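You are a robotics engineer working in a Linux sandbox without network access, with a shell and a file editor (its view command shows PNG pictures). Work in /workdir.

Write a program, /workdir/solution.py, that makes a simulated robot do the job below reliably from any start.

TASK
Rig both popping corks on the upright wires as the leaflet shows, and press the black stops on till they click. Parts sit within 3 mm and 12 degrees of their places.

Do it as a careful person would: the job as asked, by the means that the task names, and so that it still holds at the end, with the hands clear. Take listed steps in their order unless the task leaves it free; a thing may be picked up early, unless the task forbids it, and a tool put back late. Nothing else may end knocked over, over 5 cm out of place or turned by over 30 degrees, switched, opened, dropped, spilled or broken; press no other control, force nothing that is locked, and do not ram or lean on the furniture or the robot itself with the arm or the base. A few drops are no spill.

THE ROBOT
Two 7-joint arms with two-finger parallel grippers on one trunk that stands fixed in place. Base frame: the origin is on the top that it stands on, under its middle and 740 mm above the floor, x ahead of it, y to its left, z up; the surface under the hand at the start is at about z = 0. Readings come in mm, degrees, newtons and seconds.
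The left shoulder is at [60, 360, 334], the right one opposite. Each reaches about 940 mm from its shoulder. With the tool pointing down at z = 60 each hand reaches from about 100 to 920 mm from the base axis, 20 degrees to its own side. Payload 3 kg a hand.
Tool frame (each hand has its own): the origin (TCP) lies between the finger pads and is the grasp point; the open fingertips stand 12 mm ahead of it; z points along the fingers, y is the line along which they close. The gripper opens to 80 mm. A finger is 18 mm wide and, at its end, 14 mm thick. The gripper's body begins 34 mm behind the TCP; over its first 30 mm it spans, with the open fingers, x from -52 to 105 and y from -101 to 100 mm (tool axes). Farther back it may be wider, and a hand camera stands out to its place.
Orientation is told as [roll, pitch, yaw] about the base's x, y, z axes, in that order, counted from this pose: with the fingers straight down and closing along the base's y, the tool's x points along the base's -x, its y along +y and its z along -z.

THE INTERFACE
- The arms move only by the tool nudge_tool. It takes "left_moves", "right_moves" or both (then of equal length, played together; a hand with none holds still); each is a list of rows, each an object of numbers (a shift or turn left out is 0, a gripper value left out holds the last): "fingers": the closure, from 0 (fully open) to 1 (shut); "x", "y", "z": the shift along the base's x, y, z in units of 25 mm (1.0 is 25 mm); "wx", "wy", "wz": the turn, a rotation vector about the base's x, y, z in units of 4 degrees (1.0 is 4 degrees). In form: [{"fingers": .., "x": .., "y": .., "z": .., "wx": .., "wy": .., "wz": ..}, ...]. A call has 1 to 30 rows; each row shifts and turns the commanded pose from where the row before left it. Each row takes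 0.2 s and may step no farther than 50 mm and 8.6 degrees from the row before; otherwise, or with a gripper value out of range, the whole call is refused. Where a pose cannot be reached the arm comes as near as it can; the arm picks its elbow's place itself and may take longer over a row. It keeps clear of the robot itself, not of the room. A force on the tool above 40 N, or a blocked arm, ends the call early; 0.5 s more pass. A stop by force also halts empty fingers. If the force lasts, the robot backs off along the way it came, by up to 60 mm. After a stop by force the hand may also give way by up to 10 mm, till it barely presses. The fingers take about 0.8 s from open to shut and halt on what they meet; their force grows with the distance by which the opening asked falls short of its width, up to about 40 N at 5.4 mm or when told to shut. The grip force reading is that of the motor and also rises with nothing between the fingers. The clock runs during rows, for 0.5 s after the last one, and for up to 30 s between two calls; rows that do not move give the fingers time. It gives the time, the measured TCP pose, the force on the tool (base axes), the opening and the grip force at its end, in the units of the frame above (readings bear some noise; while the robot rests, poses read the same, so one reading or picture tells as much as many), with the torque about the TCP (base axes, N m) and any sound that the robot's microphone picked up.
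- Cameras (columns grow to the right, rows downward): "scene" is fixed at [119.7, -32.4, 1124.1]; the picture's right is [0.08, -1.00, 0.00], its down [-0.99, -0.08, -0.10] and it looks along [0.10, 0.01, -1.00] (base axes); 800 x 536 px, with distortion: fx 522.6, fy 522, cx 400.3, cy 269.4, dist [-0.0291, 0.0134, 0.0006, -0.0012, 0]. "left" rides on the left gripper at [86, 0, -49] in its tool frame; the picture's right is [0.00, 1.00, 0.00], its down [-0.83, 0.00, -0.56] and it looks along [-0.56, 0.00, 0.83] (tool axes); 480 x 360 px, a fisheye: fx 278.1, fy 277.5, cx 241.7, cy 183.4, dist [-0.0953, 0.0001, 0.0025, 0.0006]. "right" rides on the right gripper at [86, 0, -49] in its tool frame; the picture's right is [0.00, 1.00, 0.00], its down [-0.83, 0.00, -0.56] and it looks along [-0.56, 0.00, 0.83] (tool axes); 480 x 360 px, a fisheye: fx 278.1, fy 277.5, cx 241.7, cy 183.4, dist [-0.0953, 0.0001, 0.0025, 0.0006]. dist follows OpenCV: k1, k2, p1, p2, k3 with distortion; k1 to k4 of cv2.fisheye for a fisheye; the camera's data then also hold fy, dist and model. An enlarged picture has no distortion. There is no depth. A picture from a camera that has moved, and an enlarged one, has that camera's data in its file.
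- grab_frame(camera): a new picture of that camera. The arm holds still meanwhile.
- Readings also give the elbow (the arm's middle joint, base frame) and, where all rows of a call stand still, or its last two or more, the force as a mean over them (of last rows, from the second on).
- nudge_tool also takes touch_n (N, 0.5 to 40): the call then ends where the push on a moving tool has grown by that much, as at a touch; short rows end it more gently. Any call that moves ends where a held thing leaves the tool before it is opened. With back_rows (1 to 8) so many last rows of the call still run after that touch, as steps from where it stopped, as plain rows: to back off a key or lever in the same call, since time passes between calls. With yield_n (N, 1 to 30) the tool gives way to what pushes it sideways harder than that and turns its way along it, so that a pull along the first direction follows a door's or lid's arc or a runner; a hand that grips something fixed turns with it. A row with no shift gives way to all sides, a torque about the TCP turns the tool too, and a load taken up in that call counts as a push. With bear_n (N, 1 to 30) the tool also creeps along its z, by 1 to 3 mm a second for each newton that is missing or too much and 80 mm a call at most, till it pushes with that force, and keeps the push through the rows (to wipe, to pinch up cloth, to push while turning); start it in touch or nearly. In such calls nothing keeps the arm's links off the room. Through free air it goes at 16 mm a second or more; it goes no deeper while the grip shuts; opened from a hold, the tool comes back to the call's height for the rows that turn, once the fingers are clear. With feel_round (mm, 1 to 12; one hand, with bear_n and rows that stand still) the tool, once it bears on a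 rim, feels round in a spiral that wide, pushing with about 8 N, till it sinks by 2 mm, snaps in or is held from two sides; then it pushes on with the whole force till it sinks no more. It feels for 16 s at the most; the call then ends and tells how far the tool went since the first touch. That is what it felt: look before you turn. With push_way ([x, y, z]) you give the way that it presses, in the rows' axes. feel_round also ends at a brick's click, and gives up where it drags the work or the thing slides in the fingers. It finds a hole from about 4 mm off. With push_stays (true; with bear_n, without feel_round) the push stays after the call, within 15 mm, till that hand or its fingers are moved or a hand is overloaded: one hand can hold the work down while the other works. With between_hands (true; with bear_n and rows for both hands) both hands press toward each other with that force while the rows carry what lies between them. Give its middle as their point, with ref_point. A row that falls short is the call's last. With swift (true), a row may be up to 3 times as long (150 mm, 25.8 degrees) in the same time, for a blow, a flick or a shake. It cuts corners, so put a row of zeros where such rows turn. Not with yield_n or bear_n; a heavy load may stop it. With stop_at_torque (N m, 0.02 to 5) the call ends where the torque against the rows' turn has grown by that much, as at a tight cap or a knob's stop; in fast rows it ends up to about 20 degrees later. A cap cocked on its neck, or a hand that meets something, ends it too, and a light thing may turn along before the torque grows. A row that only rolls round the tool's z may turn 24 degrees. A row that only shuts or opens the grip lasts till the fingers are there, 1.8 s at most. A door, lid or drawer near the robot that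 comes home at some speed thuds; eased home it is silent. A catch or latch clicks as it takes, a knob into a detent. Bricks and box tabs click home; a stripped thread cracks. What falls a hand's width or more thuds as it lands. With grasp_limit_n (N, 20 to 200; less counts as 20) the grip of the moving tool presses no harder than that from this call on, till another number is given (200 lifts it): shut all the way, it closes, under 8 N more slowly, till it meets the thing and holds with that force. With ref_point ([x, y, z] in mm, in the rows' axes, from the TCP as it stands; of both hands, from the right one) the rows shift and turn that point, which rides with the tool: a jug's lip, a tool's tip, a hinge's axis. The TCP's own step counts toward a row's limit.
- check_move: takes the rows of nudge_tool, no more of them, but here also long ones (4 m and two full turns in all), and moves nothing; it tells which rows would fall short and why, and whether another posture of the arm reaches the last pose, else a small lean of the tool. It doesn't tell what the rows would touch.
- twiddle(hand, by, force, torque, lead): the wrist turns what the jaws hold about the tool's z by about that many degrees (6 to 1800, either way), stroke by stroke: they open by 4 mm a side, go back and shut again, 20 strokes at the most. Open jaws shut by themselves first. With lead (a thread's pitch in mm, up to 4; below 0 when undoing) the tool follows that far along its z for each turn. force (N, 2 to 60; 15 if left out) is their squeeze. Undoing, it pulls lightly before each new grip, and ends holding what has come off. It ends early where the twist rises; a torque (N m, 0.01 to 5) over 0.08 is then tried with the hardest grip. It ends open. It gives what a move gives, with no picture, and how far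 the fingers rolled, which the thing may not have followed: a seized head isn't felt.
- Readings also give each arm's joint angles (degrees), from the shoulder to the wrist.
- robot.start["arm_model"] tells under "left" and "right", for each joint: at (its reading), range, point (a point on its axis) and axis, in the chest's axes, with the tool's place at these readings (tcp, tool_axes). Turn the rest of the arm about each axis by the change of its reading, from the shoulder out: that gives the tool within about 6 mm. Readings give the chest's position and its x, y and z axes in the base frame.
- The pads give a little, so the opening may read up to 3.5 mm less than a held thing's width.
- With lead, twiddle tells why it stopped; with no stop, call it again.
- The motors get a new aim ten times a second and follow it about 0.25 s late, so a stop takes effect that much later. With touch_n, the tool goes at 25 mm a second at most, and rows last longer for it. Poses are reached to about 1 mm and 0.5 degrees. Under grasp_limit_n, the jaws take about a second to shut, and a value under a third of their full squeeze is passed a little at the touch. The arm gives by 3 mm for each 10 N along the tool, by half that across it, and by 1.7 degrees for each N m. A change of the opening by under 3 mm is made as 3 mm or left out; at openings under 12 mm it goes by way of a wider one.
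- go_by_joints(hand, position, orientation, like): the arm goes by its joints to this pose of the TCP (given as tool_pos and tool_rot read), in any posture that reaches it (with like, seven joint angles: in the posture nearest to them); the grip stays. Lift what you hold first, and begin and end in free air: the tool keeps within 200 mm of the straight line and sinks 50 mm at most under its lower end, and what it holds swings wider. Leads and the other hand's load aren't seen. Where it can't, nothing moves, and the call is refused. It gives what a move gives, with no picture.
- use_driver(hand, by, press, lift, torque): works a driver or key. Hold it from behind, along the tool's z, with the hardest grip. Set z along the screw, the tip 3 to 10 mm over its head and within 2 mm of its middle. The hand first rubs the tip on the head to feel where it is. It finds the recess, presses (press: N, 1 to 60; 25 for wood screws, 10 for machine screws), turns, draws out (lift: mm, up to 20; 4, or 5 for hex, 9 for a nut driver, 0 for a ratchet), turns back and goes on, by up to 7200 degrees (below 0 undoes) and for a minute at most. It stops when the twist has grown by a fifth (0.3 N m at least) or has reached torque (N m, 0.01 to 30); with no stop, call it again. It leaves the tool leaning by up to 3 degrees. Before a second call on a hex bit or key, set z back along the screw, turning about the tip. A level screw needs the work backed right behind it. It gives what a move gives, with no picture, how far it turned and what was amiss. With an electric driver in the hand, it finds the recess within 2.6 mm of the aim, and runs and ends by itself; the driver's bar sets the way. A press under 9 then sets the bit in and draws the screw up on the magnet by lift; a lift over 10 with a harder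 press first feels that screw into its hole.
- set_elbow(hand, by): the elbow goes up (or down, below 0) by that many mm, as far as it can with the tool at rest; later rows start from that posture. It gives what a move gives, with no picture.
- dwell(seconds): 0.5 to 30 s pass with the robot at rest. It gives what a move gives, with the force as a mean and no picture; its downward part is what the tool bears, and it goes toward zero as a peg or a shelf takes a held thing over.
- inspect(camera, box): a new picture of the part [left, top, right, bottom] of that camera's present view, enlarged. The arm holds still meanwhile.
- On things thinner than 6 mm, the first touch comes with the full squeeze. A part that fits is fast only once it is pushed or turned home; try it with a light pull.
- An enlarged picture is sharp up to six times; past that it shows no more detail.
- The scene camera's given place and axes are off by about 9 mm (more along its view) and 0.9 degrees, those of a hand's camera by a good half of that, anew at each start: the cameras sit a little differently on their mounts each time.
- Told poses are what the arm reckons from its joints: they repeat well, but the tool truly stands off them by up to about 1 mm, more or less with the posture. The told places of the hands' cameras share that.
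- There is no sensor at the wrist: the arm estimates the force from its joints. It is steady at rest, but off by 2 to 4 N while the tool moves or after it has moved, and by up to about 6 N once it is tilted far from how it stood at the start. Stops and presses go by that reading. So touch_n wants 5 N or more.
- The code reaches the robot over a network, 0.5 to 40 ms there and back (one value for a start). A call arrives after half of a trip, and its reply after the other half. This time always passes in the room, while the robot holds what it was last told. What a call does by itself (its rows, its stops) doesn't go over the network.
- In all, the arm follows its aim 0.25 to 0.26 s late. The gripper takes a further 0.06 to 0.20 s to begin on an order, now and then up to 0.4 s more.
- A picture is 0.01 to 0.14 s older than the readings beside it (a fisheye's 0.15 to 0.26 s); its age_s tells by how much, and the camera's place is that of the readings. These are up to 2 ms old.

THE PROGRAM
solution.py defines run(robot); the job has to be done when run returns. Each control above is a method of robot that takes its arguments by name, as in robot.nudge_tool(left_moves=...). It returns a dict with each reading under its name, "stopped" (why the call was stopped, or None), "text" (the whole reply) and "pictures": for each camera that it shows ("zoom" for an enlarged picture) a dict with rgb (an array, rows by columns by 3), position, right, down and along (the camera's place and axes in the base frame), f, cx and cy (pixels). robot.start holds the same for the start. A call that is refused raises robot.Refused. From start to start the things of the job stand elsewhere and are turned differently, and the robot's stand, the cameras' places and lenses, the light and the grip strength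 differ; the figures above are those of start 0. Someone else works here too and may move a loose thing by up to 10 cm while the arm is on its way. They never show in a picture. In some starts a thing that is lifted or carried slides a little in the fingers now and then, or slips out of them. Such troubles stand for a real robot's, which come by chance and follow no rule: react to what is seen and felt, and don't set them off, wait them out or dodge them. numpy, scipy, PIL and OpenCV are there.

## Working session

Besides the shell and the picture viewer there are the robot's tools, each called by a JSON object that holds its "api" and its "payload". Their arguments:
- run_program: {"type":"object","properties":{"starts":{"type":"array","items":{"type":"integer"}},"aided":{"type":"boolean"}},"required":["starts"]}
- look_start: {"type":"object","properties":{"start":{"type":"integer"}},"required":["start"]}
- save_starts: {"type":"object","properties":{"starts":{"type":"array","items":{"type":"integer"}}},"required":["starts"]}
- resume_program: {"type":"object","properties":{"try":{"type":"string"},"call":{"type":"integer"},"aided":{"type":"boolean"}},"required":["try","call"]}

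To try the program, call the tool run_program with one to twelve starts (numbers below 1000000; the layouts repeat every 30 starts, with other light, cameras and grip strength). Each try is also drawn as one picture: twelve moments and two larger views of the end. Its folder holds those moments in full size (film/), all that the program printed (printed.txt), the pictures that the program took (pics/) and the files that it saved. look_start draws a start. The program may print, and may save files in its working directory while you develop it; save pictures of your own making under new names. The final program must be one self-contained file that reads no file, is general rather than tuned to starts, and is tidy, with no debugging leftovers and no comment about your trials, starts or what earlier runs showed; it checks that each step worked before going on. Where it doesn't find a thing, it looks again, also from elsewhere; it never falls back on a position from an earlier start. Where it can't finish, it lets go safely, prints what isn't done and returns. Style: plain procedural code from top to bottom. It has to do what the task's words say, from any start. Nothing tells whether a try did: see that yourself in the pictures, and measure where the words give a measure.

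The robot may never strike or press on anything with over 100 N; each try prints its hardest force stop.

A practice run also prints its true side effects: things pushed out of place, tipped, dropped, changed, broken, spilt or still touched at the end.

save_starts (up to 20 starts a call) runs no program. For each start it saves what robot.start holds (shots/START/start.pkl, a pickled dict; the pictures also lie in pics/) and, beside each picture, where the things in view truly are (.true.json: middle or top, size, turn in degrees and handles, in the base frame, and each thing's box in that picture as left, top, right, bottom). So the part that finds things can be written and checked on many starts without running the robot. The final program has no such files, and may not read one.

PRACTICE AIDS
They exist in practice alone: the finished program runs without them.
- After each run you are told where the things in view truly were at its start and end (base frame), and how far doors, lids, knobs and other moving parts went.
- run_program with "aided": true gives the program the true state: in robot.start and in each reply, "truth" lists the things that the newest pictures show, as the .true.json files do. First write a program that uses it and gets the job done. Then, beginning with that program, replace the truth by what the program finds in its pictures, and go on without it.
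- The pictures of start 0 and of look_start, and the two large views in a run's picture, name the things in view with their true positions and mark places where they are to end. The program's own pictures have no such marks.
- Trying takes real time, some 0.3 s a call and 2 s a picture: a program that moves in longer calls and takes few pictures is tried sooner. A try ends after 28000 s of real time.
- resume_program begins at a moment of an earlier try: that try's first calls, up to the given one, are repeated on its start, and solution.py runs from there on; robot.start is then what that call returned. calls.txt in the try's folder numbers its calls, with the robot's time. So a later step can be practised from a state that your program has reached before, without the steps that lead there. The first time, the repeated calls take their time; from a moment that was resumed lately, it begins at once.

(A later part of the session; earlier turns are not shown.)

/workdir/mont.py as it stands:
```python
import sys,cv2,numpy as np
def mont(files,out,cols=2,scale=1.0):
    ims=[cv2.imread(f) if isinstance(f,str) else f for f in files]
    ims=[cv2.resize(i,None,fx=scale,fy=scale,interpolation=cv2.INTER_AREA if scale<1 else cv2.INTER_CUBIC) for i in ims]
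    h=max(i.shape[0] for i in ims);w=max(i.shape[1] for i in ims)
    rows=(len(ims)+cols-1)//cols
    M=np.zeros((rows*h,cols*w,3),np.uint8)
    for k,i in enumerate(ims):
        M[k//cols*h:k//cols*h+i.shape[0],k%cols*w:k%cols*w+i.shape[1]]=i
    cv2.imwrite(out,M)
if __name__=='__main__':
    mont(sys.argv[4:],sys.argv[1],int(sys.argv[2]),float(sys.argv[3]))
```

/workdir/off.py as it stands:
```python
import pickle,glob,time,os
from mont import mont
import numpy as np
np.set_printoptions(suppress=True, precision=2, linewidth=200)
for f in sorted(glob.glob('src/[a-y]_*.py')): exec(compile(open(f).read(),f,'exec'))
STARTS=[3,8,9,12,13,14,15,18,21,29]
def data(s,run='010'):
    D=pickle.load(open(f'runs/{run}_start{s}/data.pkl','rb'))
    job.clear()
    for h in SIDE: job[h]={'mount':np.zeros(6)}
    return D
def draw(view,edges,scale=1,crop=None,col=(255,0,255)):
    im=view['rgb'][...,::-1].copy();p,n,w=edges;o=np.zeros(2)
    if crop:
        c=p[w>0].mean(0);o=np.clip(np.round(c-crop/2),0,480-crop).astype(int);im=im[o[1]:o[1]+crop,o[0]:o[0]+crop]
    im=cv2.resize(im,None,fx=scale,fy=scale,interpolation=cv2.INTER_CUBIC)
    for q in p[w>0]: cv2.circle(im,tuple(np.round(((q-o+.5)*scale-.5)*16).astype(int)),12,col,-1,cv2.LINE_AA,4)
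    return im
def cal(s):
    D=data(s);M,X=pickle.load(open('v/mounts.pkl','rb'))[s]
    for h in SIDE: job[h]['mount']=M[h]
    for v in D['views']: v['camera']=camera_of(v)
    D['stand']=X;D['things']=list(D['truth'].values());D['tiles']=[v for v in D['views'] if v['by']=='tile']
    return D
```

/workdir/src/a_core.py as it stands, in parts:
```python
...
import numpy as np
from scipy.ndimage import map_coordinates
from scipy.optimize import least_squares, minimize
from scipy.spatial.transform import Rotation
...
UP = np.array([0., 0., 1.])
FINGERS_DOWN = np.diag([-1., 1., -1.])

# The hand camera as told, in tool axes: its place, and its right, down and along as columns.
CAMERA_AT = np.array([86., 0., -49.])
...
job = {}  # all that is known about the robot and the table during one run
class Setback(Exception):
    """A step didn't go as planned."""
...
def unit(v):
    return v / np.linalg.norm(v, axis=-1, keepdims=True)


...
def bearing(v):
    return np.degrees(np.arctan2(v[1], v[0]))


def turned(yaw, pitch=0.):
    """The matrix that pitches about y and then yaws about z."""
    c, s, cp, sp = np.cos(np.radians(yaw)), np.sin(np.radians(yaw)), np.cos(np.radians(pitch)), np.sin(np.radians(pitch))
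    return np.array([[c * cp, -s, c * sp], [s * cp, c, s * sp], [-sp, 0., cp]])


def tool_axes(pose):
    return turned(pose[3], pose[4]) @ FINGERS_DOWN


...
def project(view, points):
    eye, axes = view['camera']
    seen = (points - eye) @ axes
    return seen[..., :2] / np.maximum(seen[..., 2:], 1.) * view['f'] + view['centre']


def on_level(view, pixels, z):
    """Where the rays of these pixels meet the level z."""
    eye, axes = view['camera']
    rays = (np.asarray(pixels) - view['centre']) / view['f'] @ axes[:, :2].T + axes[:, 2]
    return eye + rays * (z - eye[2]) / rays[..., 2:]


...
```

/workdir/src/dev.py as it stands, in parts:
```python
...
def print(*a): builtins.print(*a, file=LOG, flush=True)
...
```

View /workdir/v/a.png

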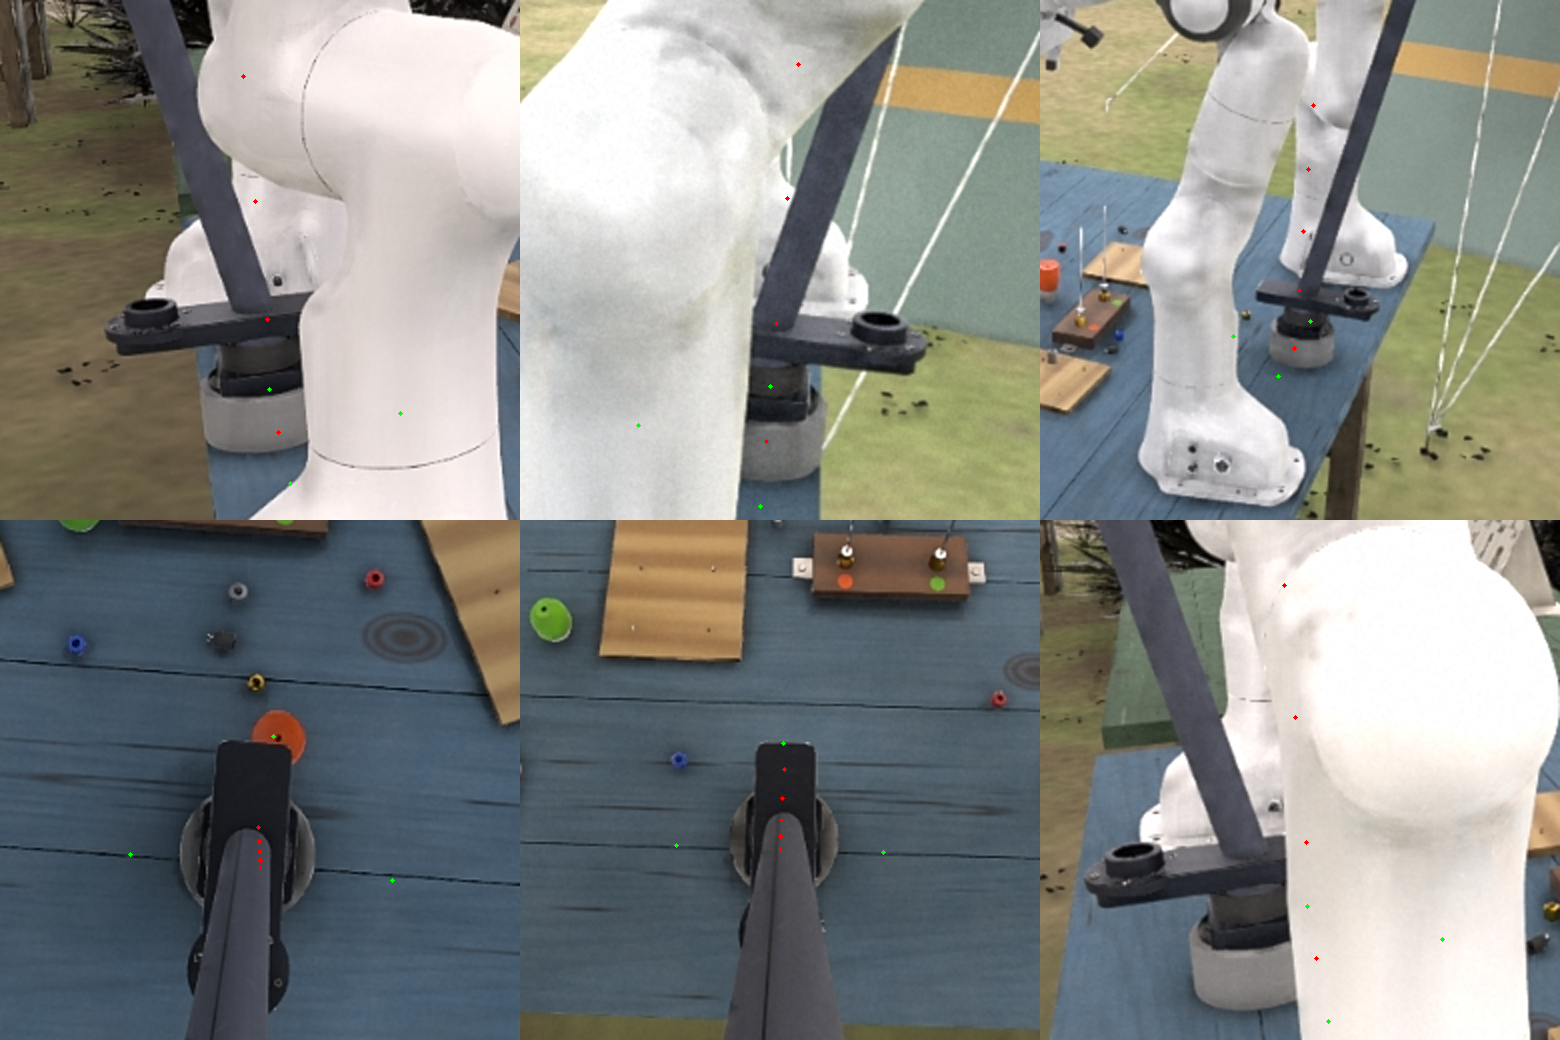

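```bash
cd /workdir && python3 - <<'E'
import re
s=open('src/a_core.py').read()
s=s.replace("from scipy.ndimage import map_coordinates\n","").replace("least_squares, minimize","least_squares")
s=s.replace('''def tool_axes(pose):''','''def axes_along(axis):
    """Some set of axes whose third is this one."""
    side = unit(np.cross(axis, [.3, .5, .8]))
    return np.column_stack([side, np.cross(axis, side), axis])


def tool_axes(pose):''')
s=s.replace('''FINGERS_DOWN = np.diag([-1., 1., -1.])
''','''FINGERS_DOWN = np.diag([-1., 1., -1.])
CIRCLE = np.array([[np.cos(a), np.sin(a), 0.] for a in np.radians(range(0, 360, 10))])
''')
open('src/a_core.py','w').write(s)
E
cat > src/b_fit.py <<'E'


# ---------------------------------------------------------------- fitting shapes to edges
# A model takes a view and some numbers and gives pixels on the shape's edges, their normals and weights.

def logged(rgb):
    return np.log(np.float32(25) + rgb)


def edge_strength(view, pixels, normals, blur):
    """From 0 to 1: how strongly the colour changes along the normals, and not across them."""
    slopes = view.setdefault('slopes', {})
    if blur not in slopes:
        smooth = cv2.GaussianBlur(logged(view['rgb']), (0, 0), blur)
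        slopes[blur] = [cv2.Sobel(smooth, -1, dx, 1 - dx, scale=blur * .31) for dx in (1, 0)]
    gx, gy = (cv2.remap(slope, pixels.astype(np.float32), None, cv2.INTER_LINEAR) for slope in slopes[blur])
    nx, ny = normals.astype(np.float32).T[..., None]
    along, across = (np.sqrt(np.einsum('ijk,ijk->ij', g, g)) for g in (gx * nx + gy * ny, gy * nx - gx * ny))
    clear = np.maximum(along - across, 0)
    return clear / (clear + .2)


def normals_of(steps):
    return unit(steps)[:, ::-1] * [1, -1]


def joined(edges):
    return tuple(np.concatenate(column) for column in zip(*edges))


def line_edges(view, starts, ends, count):
    a, b = project(view, np.array(starts)), project(view, np.array(ends))
    pixels = (a[:, None] + (b - a)[:, None] * np.linspace(0, 1, count)[:, None]).reshape(-1, 2)
    return pixels, np.repeat(normals_of(b - a), count, axis=0), np.ones(len(pixels))


def ring_edges(view, points, weights):
    pixels = project(view, points)
    return pixels, normals_of(np.roll(pixels, 1, 0) - np.roll(pixels, -1, 0)), weights


def outline_edges(view, points, count):
    """The outline of the convex body that these points span."""
    pixels = project(view, points)
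    middle = pixels.mean(0)
    corners = pixels[cv2.convexHull(pixels.astype(np.float32), returnPoints=False)[:, 0]] - middle
    normals = normals_of(np.roll(corners, -1, 0) - corners)
    angles = np.linspace(0, 2 * np.pi, count, endpoint=False)
    rays = np.column_stack([np.cos(angles), np.sin(angles)])
    nearness = rays @ normals.T / (normals * corners).sum(1)
    return middle + rays / nearness.max(1)[:, None], normals[nearness.argmax(1)], np.ones(count)


def best_shift(view, edges, reach):
    """The score of the best shift of the edges in the picture, up to reach pixels, and that shift."""
    pixels, normals, weights = (column[edges[2] > 0] for column in edges)
    step = max(2, round(reach / 12))
    ticks = np.arange(-round(reach / step), round(reach / step) + 1) * step
    shifts = np.stack(np.meshgrid(ticks, ticks), -1).reshape(-1, 2)
    scores = edge_strength(view, pixels + shifts[:, None], normals, step * .6) @ weights / weights.sum()
    return scores.max(), shifts[scores.argmax()]


def match(views, model, numbers):
    """From 0 to 1: how much of the model's edges the worst of the views shows."""
    edges = [model(view, numbers) for view in views]
    return min(edge_strength(view, p[None], n, 1.2)[0] @ w / w.sum() for view, (p, n, w) in zip(views, edges))


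def refine(views, model, guess, spread, shifts, reach):
    """Pull the model onto the nearest edges. The spread tells how far each number may be from its guess."""
    def misses(change):
        numbers = guess + change * spread
        return np.concatenate([change] + [((model(view, numbers)[0] - goal) * pull).sum(1) for view, goal, pull in goals])

    change = np.zeros(len(guess))
    for stage, near in enumerate(np.geomspace(reach, 2, 4)):
        goals, offsets = [], np.linspace(-near, near, 29)
        for view, shift in zip(views, shifts):
            pixels, normals, weights = model(view, guess + change * spread)
            pixels = pixels + shift * (stage == 0)
            strength = edge_strength(view, pixels + offsets[:, None, None] * normals, normals, 1.2)
            best = (strength * (1 - .3 * (offsets[:, None] / near) ** 2)).argmax(0)
            goals.append((view, pixels + offsets[best, None] * normals, normals * (np.sqrt(weights) * strength.max(0))[:, None]))
        change = least_squares(lambda c: misses(c - 1), change + 1, loss='cauchy' if stage else 'soft_l1',
                               f_scale=near / 6, diff_step=1e-3, max_nfev=6).x - 1
    return guess + change * spread


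def fit(views, model, guesses, reach, tries=3):
    """Seek the model within reach pixels of the guesses, which are pairs of numbers and their spreads.

    Gives pairs of match and numbers, the best first.
    """
    sought = []
    for guess, spread in np.array(guesses, float):
        scores, shifts = zip(*(best_shift(view, model(view, guess), reach) for view in views))
        sought.append((sum(scores), guess, spread, shifts))
    sought.sort(key=lambda entry: -entry[0])
    results = [refine(views, model, *entry[1:], 4 + reach / 10) for entry in sought[:tries]]
    return sorted(((match(views, model, numbers), numbers) for numbers in results), key=lambda entry: -entry[0])
E
cat > src/c_things.py <<'E'


# ---------------------------------------------------------------- the things of the job

def barrel(*half):
    return [(-along, radius) for along, radius in half[::-1]] + list(half)


def part_kind(profile, hole, colour, tilt=90, grip=0, **more):
    """A part is a body of revolution. Its profile has pairs of height over its middle and radius.

    Its rings are the edges inside its outline: height, radius and the end that they face (0: the side).
    tilt is that of its axis when it lies, and grip the height over its middle at which it is held.
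    """
    half = -profile[0][0]
    return {'profile': np.array(profile, float), 'half': half, 'radius': max(radius for _, radius in profile),
            'rings': [(-half, hole, -1)] + more.pop('rings', [(half, hole, 1)]), 'colour': colour,
            'tilt': tilt, 'grip': grip, 'either_way': profile == barrel(*profile[len(profile) // 2:]), **more}


BEAD = barrel((4, 7.1), (6, 6.4), (7, 4.8))
KINDS = {
    'egg weight': part_kind(barrel((7.5, 7.3), (9.8, 6.6), (11, 5)), 3.4, 'grey'),
    'brass bead': part_kind(barrel((3.5, 6.5), (5.4, 6), (6.3, 4.7)), 3.4, 'brass'),
    'red bead': part_kind(BEAD, 3.4, 'red'),
    'blue bead': part_kind(BEAD, 3.4, 'blue'),
    'orange cork': part_kind([(-33, 9.5), (-26, 12.5), (-10.5, 17.6), (2, 19.5), (13, 20.4), (24, 20.4), (33, 19.6)],
                             4, 'orange', tilt=82, grip=19, rings=[(-10.7, 17.6, 0), (33, 19.6, 1), (29, 2.8, 1)]),
    'green cork': part_kind([(-33, 9.3), (-26, 15), (-10, 19), (2, 19.3), (14, 18.4), (25, 15), (33, 9.1)],
                            4, 'green', grip=2, rings=[(-9.8, 19, 0), (33, 9.1, 1), (33, 2.7, 1)]),
    'black stop': part_kind([(-11, 5.2), (-10, 6.3), (3.4, 6.3), (6.6, 3.8)], 3.4, 'grey', grip=-3,
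                            rings=[(.2, 6.3, 0)], knob=np.array([(9.7, 2.7), (11.3, 2.7)])),
}

# The leaflet's steps, each with what goes on the wire by the orange dot and on the wire by the green dot.
STEPS = [('egg weight', 'egg weight'), ('brass bead', 'brass bead'), ('orange cork', 'green cork'),
         ('red bead', 'blue bead'), ('black stop', 'black stop')]

# Colours by the logarithms of red over green (a) and of green over blue (b).
COLOURS = {
    'red': lambda a, b: (a > .45) & (b < .14),
    'orange': lambda a, b: (a > .38) & (b > .14),
    'green': lambda a, b: (a < -.17) & (b > .4),
    'blue': lambda a, b: (b < -.36) & (a + b < -.5),
    'brass': lambda a, b: (b - a > .3) & (a > -.17),
    'grey': lambda a, b: (np.abs(a) < .3) & (np.abs(b) < .25) & (a + b < .35),
}

STAND_TOP, COLLAR_TOP, WIRE_TOP, WIRE_RADIUS, BOARD_TOP = 22, 49, 192, 1.5, 10
STAND_HALF, BOARD_HALF, LEAFLET_HALF = np.array([35, 85]), np.array([100, 75]), 210
WIRES_ON_STAND = np.array([[0, 50, 0], [0, -50, 0]])
DOTS_ON_STAND = WIRES_ON_STAND + [-23, 0, STAND_TOP]


def placed(thing, points):
    """Points of a thing that stands at [x, y, yaw], in the base frame."""
    return np.array(points) @ turned(thing[2]).T + [thing[0], thing[1], 0]


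def covers(thing, half, point):
    return (np.abs((point - placed(thing, [0, 0, 0])) @ turned(thing[2]))[:2] < half).all()


def support_under(point):
    if covers(job['stand'], STAND_HALF + 2, point):
        return STAND_TOP
    return BOARD_TOP * any(covers(board, BOARD_HALF + 3, point) for board in job['boards'])


def surface(part, profile):
    """Rings of points on the part, one for each pair of the profile."""
    return part['middle'] + (profile[:, None, :1] * UP + profile[:, None, 1:] * CIRCLE) @ axes_along(part['axis']).T


def on_wire(wire, kind):
    """The part of this kind where it is to end, as the next on the wire."""
    foot = WIRE_TOP - STOP_DEPTH if kind == 'black stop' else stack_top(wire)
    return {'kind': kind, 'middle': wire['foot'] + UP * (foot + KINDS[kind]['half']), 'axis': UP}


def stack_top(wire):
    return COLLAR_TOP + sum(2 * KINDS[part['kind']]['half'] for part in wire['parts'])


STOP_DEPTH = 12


# ---------------------------------------------------------------- what is in the way

def solid(middle, half, axes=np.eye(3), radius=0):
    """A box whose edges along its third axis are padded by the radius; a cylinder is a padded line."""
    return np.r_[middle, half, radius, axes.ravel()]


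def rod(start, end, radius):
    start, end = np.array(start, float), np.array(end, float)
    return solid((start + end) / 2, [0, 0, np.linalg.norm(end - start) / 2], axes_along(unit(end - start)), radius)


def block(thing, half, top, at=(0, 0)):
    return solid(placed(thing, [*at, top / 2]), [*half, top / 2], turned(thing[2]))


def part_solid(part):
    kind = KINDS[part['kind']]
    return solid(part['middle'], [0, 0, kind['half']], axes_along(part['axis']), kind['radius'])


def gaps(points, solids):
    """How far each point is from the nearest of the solids."""
    solids = np.array(solids)
    axes = solids[:, 7:].reshape(-1, 3, 3)
    x, y, z = (np.maximum(np.abs(points @ axes[:, :, k].T - (solids[:, :3] * axes[:, :, k]).sum(1)) - solids[:, 3 + k], 0)
               for k in range(3))
    return np.sqrt((np.maximum(np.sqrt(x * x + y * y) - solids[:, 6], 0) ** 2 + z * z).min(-1))


def tall_solids():
    """The robot's fixed parts, the leaflet, and the stand with what is on it."""
    solids = [rod([0, 0, 0], [0, 0, 90], 52), solid([-25, 0, 97], [105, 28, 14]), rod([0, 0, 100], [-230, 0, 800], 25)]
    for y in (360, -360):
        solids += [rod([60, y, 0], [60, y, 400], 74), solid([-10, y, 40], [80, 98, 40]), rod([60, y, 220], [60, y, 400], 115)]
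    leaflet, stand = job['leaflet'], job['stand']
    leaning = turned(leaflet[2], 27)
    solids += [solid(placed(leaflet, [0, 0, 0]) + leaning @ [57, 0, 150], [60, LEAFLET_HALF + 5, 150], leaning),
               block(leaflet, (35, LEAFLET_HALF + 5), 268, (165, 0)),
               block(stand, STAND_HALF, STAND_TOP), block(stand, (11, 106), 9)]
    for wire in job['wires']:
        solids += [rod(wire['foot'], wire['foot'] + UP * COLLAR_TOP, 10), *map(part_solid, wire['parts'])]
    return solids


def all_solids(but=None):
    """All that the hand has to keep clear of, but for one part or wire."""
    solids = tall_solids() + [solid([0, 0, -50], [2000, 2000, 50])]
    solids += [rod(wire['foot'], wire['foot'] + UP * WIRE_TOP, 3) for wire in job['wires'] if wire is not but]
    solids += [part_solid(part) for part in job['parts'] if part is not but]
    for board in job['boards']:
        solids.append(block(board, BOARD_HALF, BOARD_TOP))
        solids += [block(board, (1.5 + 2 * (x != 0), 1.5), 18, (x, y)) for x in (-68, 0, 68) for y in (-40, 40)]
    return solids


def hidden(eye, point, margin):
    """Whether a tall thing comes within the margin of the line of sight."""
    return gaps(point + np.arange(0, 250, 4)[:, None] * unit(eye - point), tall_solids()).min() < margin
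E
cat > src/d_see.py <<'E'


# ---------------------------------------------------------------- finding things in pictures

def colour_ratios(rgb):
    light = logged(rgb)
    return light[..., 0] - light[..., 1], light[..., 1] - light[..., 2]


def has_colour(rgb, colour):
    return COLOURS[colour](*colour_ratios(rgb))


def colours_at(view, points):
    return cv2.remap(view['rgb'], project(view, points).astype(np.float32), None, cv2.INTER_LINEAR)


def scale_at(view, point):
    """Pixels per mm."""
    return view['f'] / np.linalg.norm(point - view['camera'][0])


def shows(view, points, border=0):
    return (np.abs(project(view, points) - view['centre']) < view['centre'] - border).all(-1)


def peaks(image, least, apart):
    highest = cv2.dilate(image, np.ones((2 * int(apart) + 1,) * 2, np.uint8))
    count, _, _, middles = cv2.connectedComponentsWithStats(((image > least) & (image == highest)).astype(np.uint8))
    return middles[1:count]


def colour_spots(view, colour, radius):
    """The pixels at the middles of patches of this colour and of about this radius in pixels."""
    return peaks(cv2.GaussianBlur(has_colour(view['rgb'], colour).astype(np.float32), (0, 0), radius * .7), .2, radius * 1.5)


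def grey_spots(view, radius):
    """The pixels at the middles of colourless spots, dark or light, of this radius or half of it."""
    light = logged(view['rgb'])[..., 0]
    strengths = []
    for blur in (radius * .35, radius * .7):
        smooth = cv2.GaussianBlur(light, (0, 0), blur)
        xx, yy, xy = (cv2.Sobel(smooth, -1, *order, scale=blur ** 2 / 4) for order in ((2, 0), (0, 2), (1, 1)))
        strengths.append(np.abs(xx + yy) / 2 - np.hypot((xx - yy) / 2, xy))
    grey = has_colour(cv2.GaussianBlur(view['rgb'], (0, 0), radius * .4), 'grey')
    return peaks(np.maximum(*strengths) * grey, .045, radius * 1.5)


def part_edges(view, part):
    kind = KINDS[part['kind']]
    edges = [outline_edges(view, surface(part, kind[piece]).reshape(-1, 3), count)
             for piece, count in (('profile', 60), ('knob', 15)) if piece in kind]
    rings = np.array(kind['rings'])
    for points, end in zip(surface(part, rings[:, :2]), rings[:, 2]):
        outward = end * part['axis'] if end else unit(points - points.mean(0))
        facing = (outward * unit(view['camera'][0] - points)).sum(1)
        edges.append(ring_edges(view, points, np.clip(facing * 2 - .3, 0, .6)))
    return joined(edges)


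def colour_share(view, part):
    """The share of the part's visible, coloured surface that the view shows in its colour."""
    kind = KINDS[part['kind']]
    profile = kind['profile'][kind['profile'][:, 0] > -9]
    points = surface(part, profile * [1, .8])
    nearer = (points - part['middle']) @ unit(view['camera'][0] - part['middle']) > 0
    return (has_colour(colours_at(view, points), kind['colour']) & nearer).sum() / max(nearer.sum(), 1)


def best_part(view, part_of, guesses, reach, tries=3):
    """Fit a part within reach mm of the guesses; part_of turns the numbers into a part."""
    reach *= scale_at(view, part_of(np.array(guesses[0][0], float))['middle'])
    found = []
    for score, numbers in fit([view], lambda v, n: part_edges(v, part_of(n)), guesses, reach, tries):
        part = part_of(numbers)
        found.append(dict(part, score=score * min(1, .2 + colour_share(view, part) / .75)))
    return max(found, key=lambda part: part['score'])


def resting_part(view, kind, point, reach, turn, known=None):
    """The best fit of a part that stands or lies near the point; turn is the step in which yaws are tried."""
    def part_of(numbers):
        return {'kind': kind, 'middle': numbers[:3], 'axis': turned(*numbers[3:])[:, 2]}

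    def guess(height, yaw, tilt, turn_spread):
        place = on_level(view, project(view, point), support_under(point) + height)
        return [*place, yaw, tilt], [reach, reach, .5 + .1 * turn_spread, turn_spread, turn_spread / 3]

    shape = KINDS[kind]
    guesses = [guess(shape['half'], 0, tilt, .01) for tilt in ((0, 180) if kind == 'orange cork' else (0,))]
    guesses += [guess(shape['radius'] - (90 - shape['tilt']) * .4, yaw, shape['tilt'], turn)
                for yaw in range(0, 180 if shape['either_way'] else 360, turn)]
    if known is not None and abs(known['axis'][2]) < .99:
        guesses.append(([*known['middle'], bearing(known['axis']), np.degrees(np.arccos(known['axis'][2]))], guesses[-1][1]))
    return best_part(view, part_of, guesses, reach)


def look_alikes(kind):
    return [other for other in KINDS if KINDS[other]['colour'] == KINDS[kind]['colour']]


def parts_in(view):
    """All that may be a loose part in a wide view."""
    found, scale = [], scale_at(view, on_level(view, view['centre'], 0))
    for colour in COLOURS:
        kinds = [kind for kind in KINDS if KINDS[kind]['colour'] == colour and still_loose(kind)]
        if not kinds:
            continue
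        radius = KINDS[kinds[0]]['radius']
        for pixel in grey_spots(view, radius * scale) if colour == 'grey' else colour_spots(view, colour, radius * scale):
            point = on_level(view, pixel, radius + 5)
            point = on_level(view, pixel, radius + support_under(point))
            if shows(view, point, radius * scale) and not hidden(view['camera'][0], point, 3):
                found += [resting_part(view, kind, point, 4 + radius * .8, 20) for kind in kinds]
    return [part for part in found if part['score'] > LEAST_MATCH]


LEAST_MATCH = .3


def still_loose(kind):
    """How many parts of the kind aren't on a wire yet."""
    return sum(step.count(kind) for step in STEPS) - sum(p['kind'] == kind for wire in job['wires'] for p in wire['parts'])


def note_parts(found):
    """Keep the best of the finds as the loose parts: one at each place, and no more of a kind than there are."""
    job['parts'] = []
    for part in sorted(found, key=lambda part: -part['score']):
        apart = all(np.linalg.norm(part['middle'] - other['middle']) > 12 for other in job['parts'])
        if apart and sum(other['kind'] == part['kind'] for other in job['parts']) < still_loose(part['kind']):
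            job['parts'].append(part)


def plan_view(views, z):
    """The level z from above, in cells of 2 mm: their places, and 1 or -1 where they differ from the table or don't."""
    x, y = np.meshgrid(np.arange(-40, 760, 2.), np.arange(-660, 660, 2.), indexing='ij')
    points = np.dstack([x, y, np.full_like(x, z)])
    warmth, distance = np.full(x.shape, np.nan), np.full(x.shape, np.inf)
    for view in views:
        off_middle = np.linalg.norm(project(view, points) - view['centre'], axis=-1)
        use = shows(view, points, 2) & (off_middle < distance)
        warmth[use], distance[use] = sum(colour_ratios(colours_at(view, points)))[use], off_middle[use]
    return points, np.nan_to_num(np.clip((warmth - np.nanpercentile(warmth, 35) - .2) * 20, -1, 1)).astype(np.float32)


def best_rectangle(points, cells, half, yaws, allowed, open_back=False):
    """The [x, y, yaw] of the rectangle that has the most marked cells inside its rim and the fewest outside."""
    ticks = np.arange(-1 - np.hypot(*half + 16) // 2, 2 + np.hypot(*half + 16) // 2) * 2
    x, y = np.meshgrid(ticks, ticks, indexing='ij')
    best = (-1, None)
    for yaw in yaws:
        local = np.dstack([x, y]) @ turned(yaw)[:2, :2]
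        inside = (half - np.abs(local)).min(-1)
        stencil = np.clip(inside, -1, 1) * (np.abs(inside) < 14) * ~(open_back & (local[..., 0] > 0))
        scores = cv2.filter2D(cells, -1, stencil / np.abs(stencil).sum(), borderType=cv2.BORDER_CONSTANT) * allowed
        if scores.max() > best[0]:
            best = scores.max(), np.r_[points.reshape(-1, 3)[scores.argmax(), :2], yaw]
    return best


def note_furniture(views):
    """Find the leaflet, by the middle of its lower edge, and the peg boards."""
    points, cells = plan_view(views, 0)
    beyond = points[..., 0] > job['stand'][0] + 100
    score, leaflet = best_rectangle(points, cells, np.array([30, LEAFLET_HALF]), range(-25, 26), beyond, open_back=True)
    if score < .3:
        raise Setback("the leaflet wasn't found")
    job['leaflet'], job['boards'] = np.r_[placed(leaflet, [-30, 0, 0])[:2], leaflet[2]], []
    points, cells = plan_view(views, BOARD_TOP)
    allowed = gaps(points, tall_solids()) > 60
    for _ in range(2):
        _, board = best_rectangle(points, cells, BOARD_HALF, range(-90, 90, 6), allowed)
        near = np.linalg.norm(points[..., :2] - board[:2], axis=-1)
        score, board = best_rectangle(points, cells, BOARD_HALF, board[2] + np.arange(-4, 5), near < 12)
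        if score > .5:
            job['boards'].append(board)
        allowed &= near > 130
    print('furniture', job['leaflet'], job['boards'], score)
E
cat > t8.py <<'E'
exec(open('off.py').read())
import sys
def kname(n): return {'line stop':'black stop','green popping cork':'green cork','orange popping cork':'orange cork'}.get(n,n)
for s in STARTS:
    D=cal(s);job['stand']=D['stand'];job['wires']=[{'foot':f,'parts':[]} for f in placed(D['stand'],WIRES_ON_STAND)];t=time.time()
    note_furniture(D['tiles']);t1=time.time()
    print(s,[(x['centre'][:2],x['yaw']+90) for x in D['things'] if 'board' in x['name'] or 'leaf' in x['name']])
    LEAST_MATCH=.15;F=[]
    for v in D['tiles']: F+=parts_in(dict(v))
    T=[x for x in D['things'] if kname(x['name']) in KINDS]
    o=''
    for x in T:
        k=kname(x['name']);near=[p for p in F if np.linalg.norm(p['middle']-x['centre'])<8]
        o+=f"{k[:5]}:"+','.join('%d%s'%(p['score']*100,'' if (abs(p['axis'][2])>.7)==(not 45<x['tilt']<135) else '!') for p in near if p['kind']==k)
        w=[p['score'] for p in near if p['kind']!=k]
        o+=('(%d) '%(max(w)*100) if w else ' ')
    print('  ',o)
    fp=[p for p in F if all(np.linalg.norm(p['middle']-x['centre'])>8 for x in T)];fp.sort(key=lambda p:-p['score'])
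    print('   FP',len(fp),[(p['kind'][:5],int(p['score']*100),p['middle'][:2].astype(int).tolist()) for p in fp[:5]],'%.1f %.1f'%(t1-t,time.time()-t1))
E
sed -i "s/glob.glob('src\/\[a-y\]_\*.py')/glob.glob('src\/[a-y]_*.py')/" off.py; time python3 t8.py
```

```text
Traceback (most recent call last):
  File "/workdir/t8.py", line 6, in <module>
    note_furniture(D['tiles']);t1=time.time()
    ~~~~~~~~~~~~~~^^^^^^^^^^^^
  File "src/d_see.py", line 169, in note_furniture
    raise Setback("the leaflet wasn't found")
Setback: the leaflet wasn't found

real	0m2.202s
user	0m2.051s
sys	0m0.210s
```

```bash
cd /workdir && cat > t9.py <<'E'
exec(open('off.py').read())
ims=[]
for s in (3,8,9,12,15,18):
    D=cal(s);p,c=plan_view(D['tiles'],0);ims.append(cv2.cvtColor(np.uint8(c[::-1,::-1]*127+128),cv2.COLOR_GRAY2BGR))
    print(best_rectangle(p,c,np.array([30,210]),range(-25,26,5),p[...,0]>D['stand'][0]+100,True))
mont(ims,'v/a.png',3,.7)
E
python3 t9.py
```

```text
(np.float32(0.10861442), array([ 758., -440.,  -10.]))
(np.float32(0.10861442), array([ 758., -440.,  -10.]))
(np.float32(0.10861442), array([ 758., -440.,  -10.]))
(np.float32(0.10861442), array([ 758., -440.,  -10.]))
(np.float32(0.10861442), array([ 758., -440.,  -10.]))
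(np.float32(0.10861442), array([ 758., -440.,  -10.]))
```

View /workdir/v/a.png

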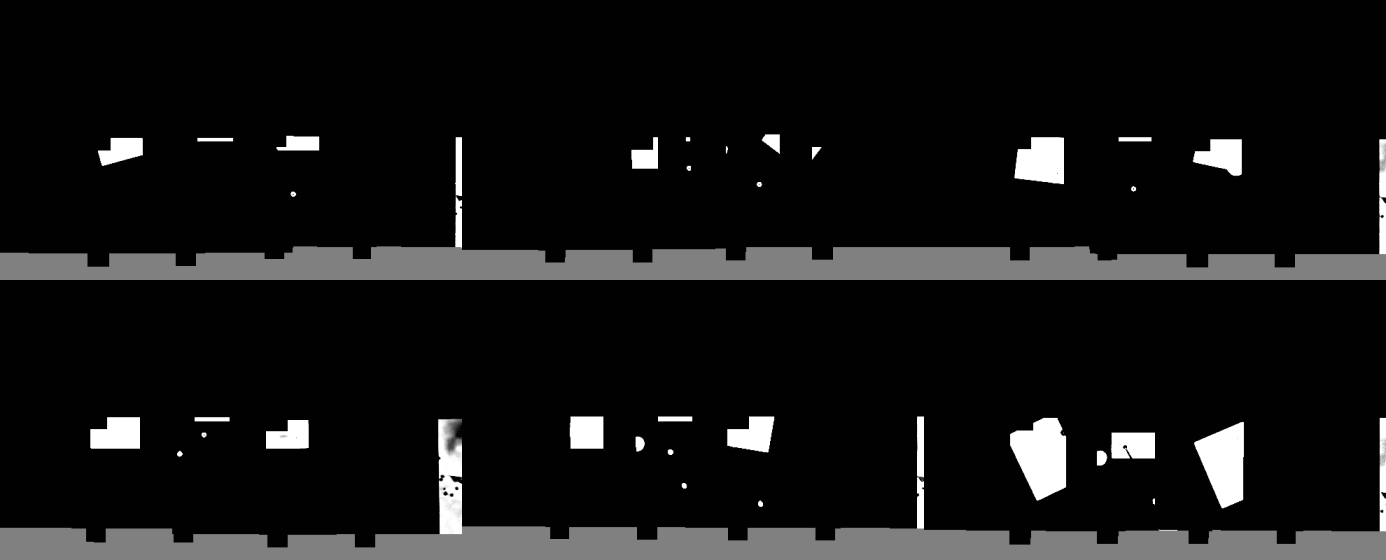

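```bash
cd /workdir && python3 - <<'E'
s=open('src/d_see.py').read()
s=s.replace('''def shows(view, points, border=0):
    return (np.abs(project(view, points) - view['centre']) < view['centre'] - border).all(-1)
''','''def middle_of(view):
    return np.array(view['rgb'].shape[1::-1]) / 2


def depth_in(view, points):
    """How many pixels inside the picture's border the points are."""
    return (middle_of(view) - np.abs(project(view, points) - middle_of(view))).min(-1)
''')
s=s.replace("on_level(view, view['centre'], 0)","on_level(view, middle_of(view), 0)")
s=s.replace("if shows(view, point, radius * scale) and","if depth_in(view, point) > radius * scale and")
s=s.replace('''    warmth, distance = np.full(x.shape, np.nan), np.full(x.shape, np.inf)
    for view in views:
        off_middle = np.linalg.norm(project(view, points) - view['centre'], axis=-1)
        use = shows(view, points, 2) & (off_middle < distance)
        warmth[use], distance[use] = sum(colour_ratios(colours_at(view, points)))[use], off_middle[use]
''','''    warmth, deepest = np.full(x.shape, np.nan), np.full(x.shape, 2.)
    for view in views:
        depth = depth_in(view, points)
        warmth = np.where(depth > deepest, sum(colour_ratios(colours_at(view, points))), warmth)
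        deepest = np.maximum(depth, deepest)
''')
s=s.replace('''    return view['f'] / np.linalg.norm(point - view['camera'][0])''','''    eye, axes = view['camera']
    return view['f'] / ((point - eye) @ axes[:, 2])''')
open('src/d_see.py','w').write(s)
E
time python3 t8.py
```

```text
furniture [594.02 -56.95  -2.  ] [array([402., 320.,  15.]), array([ 430., -206.,    1.])] 0.7618785
3 [([689.0, -62.0], -1.0), ([403.0, 321.0], 15.0), ([431.0, -208.0], 0.0)]
   egg w:59,22!(56) brass:69,72(47) orang:67,68 red b:73,72(50) brass:69,69,60(23) green:66 blue :67,64(44) black:35,35,35(43) black:35,34,31(41) egg w:61,61,36!(48) 
   FP 158 [('green', 65, [498, 344]), ('black', 51, [323, -262]), ('egg w', 51, [384, 136]), ('egg w', 50, [191, -181]), ('egg w', 48, [528, 340])] 2.8 49.0
furniture [ 558.04 -119.57    3.  ] [array([ 394., -316.,  -37.]), array([380., 176.,   1.])] 0.8775805
8 [([653.0, -123.0], 3.0), ([380.0, 175.0], 0.0), ([395.0, -315.0], -37.0)]
   egg w:59,47!,67,68,62(51) brass:70,74(46) orang:74 red b:75,74 egg w:63,46!,60(52) brass:76,73(30) green:76,76 blue :65,65(39) black:44,31,37(47) black: 
   FP 144 [('black', 52, [394, -409]), ('egg w', 52, [612, -370]), ('black', 51, [273, 6]), ('black', 51, [348, 719]), ('egg w', 50, [388, 38])] 2.3 43.2
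furniture [560.02 -28.95  -2.  ] [array([342., 314.,  -7.]), array([ 380., -204.,  -13.])] 0.816902
9 [([655.0, -34.0], -2.0), ([343.0, 314.0], -7.0), ([381.0, -205.0], -12.0)]
   egg w:62,62,57(48) brass:74,75 orang:66,68 red b:73,71(47) egg w:58,57(58) brass:75,71(52) green:78,69 blue :62,71,71,63 black:51(50) black:43,29,32(41) 
   FP 155 [('black', 59, [165, 16]), ('egg w', 57, [293, -57]), ('egg w', 55, [385, 394]), ('egg w', 54, [204, 85]), ('black', 54, [291, -6])] 2.7 44.8
furniture [588.   143.48   1.  ] [array([380., 324.,   0.]), array([ 378., -144.,    1.])] 0.85550797
12 [([682.0, 142.0], 2.0), ([380.0, 325.0], 0.0), ([380.0, -145.0], 0.0)]
   egg w:58,59(52) brass:73,70(45) orang:75 red b:75,77,78,73 egg w:60,53!,77,77,56(63) brass:79,72(49) green:72,67 blue :69,71 black:36,35,35,37(48) black:33(49) 
   FP 146 [('orang', 69, [289, -9]), ('egg w', 58, [249, 111]), ('black', 58, [175, -629]), ('egg w', 53, [389, 189]), ('egg w', 52, [254, 161])] 2.7 46.5
furniture [544. -42.   0.] [array([316., 274.,  28.]), array([ 380., -196.,    1.])] 0.82092494
13 [([638.0, -42.0], 0.0), ([317.0, 274.0], 27.0), ([380.0, -195.0], 0.0)]
   egg w:72,71 brass:(45) orang:72,72 red b:73,70(49) egg w:59,57(52) brass:75,71 green:71 blue :66,63(39) black:42,35(49) black:41,37!,36,40(40) 
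   FP 171 [('brass', 75, [207, 5]), ('brass', 66, [206, 46]), ('egg w', 65, [448, 295]), ('black', 56, [441, 283]), ('black', 55, [216, 16])] 2.8 51.5
furniture [ 558. -132.    0.] [array([ 416., -374.,  -14.]), array([402., 108.,   8.])] 0.87317425
14 [([416.0, -374.0], -14.0), ([653.0, -124.0], 0.0), ([403.0, 105.0], 8.0)]
   egg w:57,61(61) brass:72,70,75,74(51) orang:62,57 red b:76,76(31) egg w:67,64(57) brass:75(47) green: blue :68,72(50) black:(51) black:38,37,33,34,33(46) 
   FP 161 [('brass', 73, [553, -147]), ('egg w', 59, [204, -157]), ('black', 56, [352, 659]), ('egg w', 51, [207, -91]), ('egg w', 51, [209, -93])] 2.6 47.0
furniture [568.16  17.14  -6.  ] [array([380., 274.,   1.]), array([ 380., -156.,  -11.])] 0.84860724
15 [([662.0, 4.0], -6.0), ([380.0, 275.0], 0.0), ([381.0, -157.0], -10.0)]
   egg w:61,71(64) orang:67,71 red b:75,75 egg w:52,52,54(48) green:68,66 blue :70 black:54,51(45) black:41,41,42(54) brass:70,71(49) brass:69,70(48) 
   FP 83 [('egg w', 58, [389, -74]), ('egg w', 53, [390, -74]), ('egg w', 51, [97, -199]), ('egg w', 50, [393, -56]), ('egg w', 49, [152, 48])] 2.5 29.2
furniture [426.02  34.95   2.  ] [array([ 234., -220.,   23.]), array([256., 312.,  26.])] 0.85680985
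18 [([522.0, 39.0], 2.0), ([257.0, 313.0], 26.0), ([234.0, -220.0], 23.0)]
   egg w:60,58(53) brass:66(46) orang:69 red b:72,75,74(39) egg w:58,61(53) brass:77,73(40) green:70,66 blue :64,68,66,67(51) black:41,43(54) black:32,39(49) 
   FP 158 [('brass', 68, [105, 18]), ('egg w', 60, [200, -119]), ('egg w', 54, [310, 108]), ('egg w', 53, [294, 135]), ('egg w', 53, [214, -98])] 2.7 47.8
furniture [ 596.02 -189.05    2.  ] [array([392., 158.,   2.]), array([ 374., -284.,   -1.])] 0.7975485
21 [([689.0, -185.0], 2.0), ([376.0, -283.0], 1.0), ([393.0, 158.0], 3.0)]
   egg w:57,54(45) brass:74(45) orang:69,65 red b:74,74,71(44) egg w:65,51!,70,71,58(57) brass:73,72(50) green:63,60 blue :70,56(47) black:44,42(47) black:34,33,37,46(39) 
   FP 108 [('egg w', 57, [175, -398]), ('egg w', 54, [177, -396]), ('egg w', 53, [390, 37]), ('egg w', 53, [388, -158]), ('egg w', 53, [199, -40])] 2.6 38.1
furniture [548. 146.   0.] [array([352., 244.,  -1.]), array([ 330., -194.,   -1.])] 0.84811306
29 [([643.0, 140.0], 0.0), ([352.0, 244.0], 0.0), ([330.0, -195.0], 0.0)]
   egg w:63,38!,67,66,58(59) brass:70,73,74,66(50) orang:75,73 red b:74,72(49) egg w:46!,56,58(58) brass:73,76(48) green:63,64,68 blue :59,65,48(45) black:31,33,34,36,44,37(46) black:34,35,32,33(43) 
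   FP 133 [('egg w', 67, [340, 139]), ('egg w', 58, [346, 183]), ('egg w', 54, [151, 94]), ('egg w', 53, [163, 126]), ('egg w', 53, [162, 126])] 2.7 51.6
real	7m56.074s
user	7m52.100s
sys	0m1.989s
```

```bash
cd /workdir && cat > t9.py <<'E'
exec(open('off.py').read())
ims=[]
for s in STARTS:
    D=cal(s)
    for t in D['things']:
        if t['name'] not in('egg weight','line stop'):continue
        c=np.array(t['centre']);v=max(D['tiles'],key=lambda v:depth_in(v,c));p=project(v,c)
        im=cv2.getRectSubPix(v['rgb'],(72,72),tuple(p));L=np.log(cv2.GaussianBlur(im,(0,0),1.)+np.float32(3));w=L[...,0]-L[...,2]
        w=np.uint8(np.clip((w-np.median(w))*300+128,0,255))
        ims.append(np.hstack([im[...,::-1],cv2.cvtColor(w,cv2.COLOR_GRAY2BGR)]))
mont(ims,'v/a.png',5,2)
E
python3 t9.py
```

```text
(no output)
```

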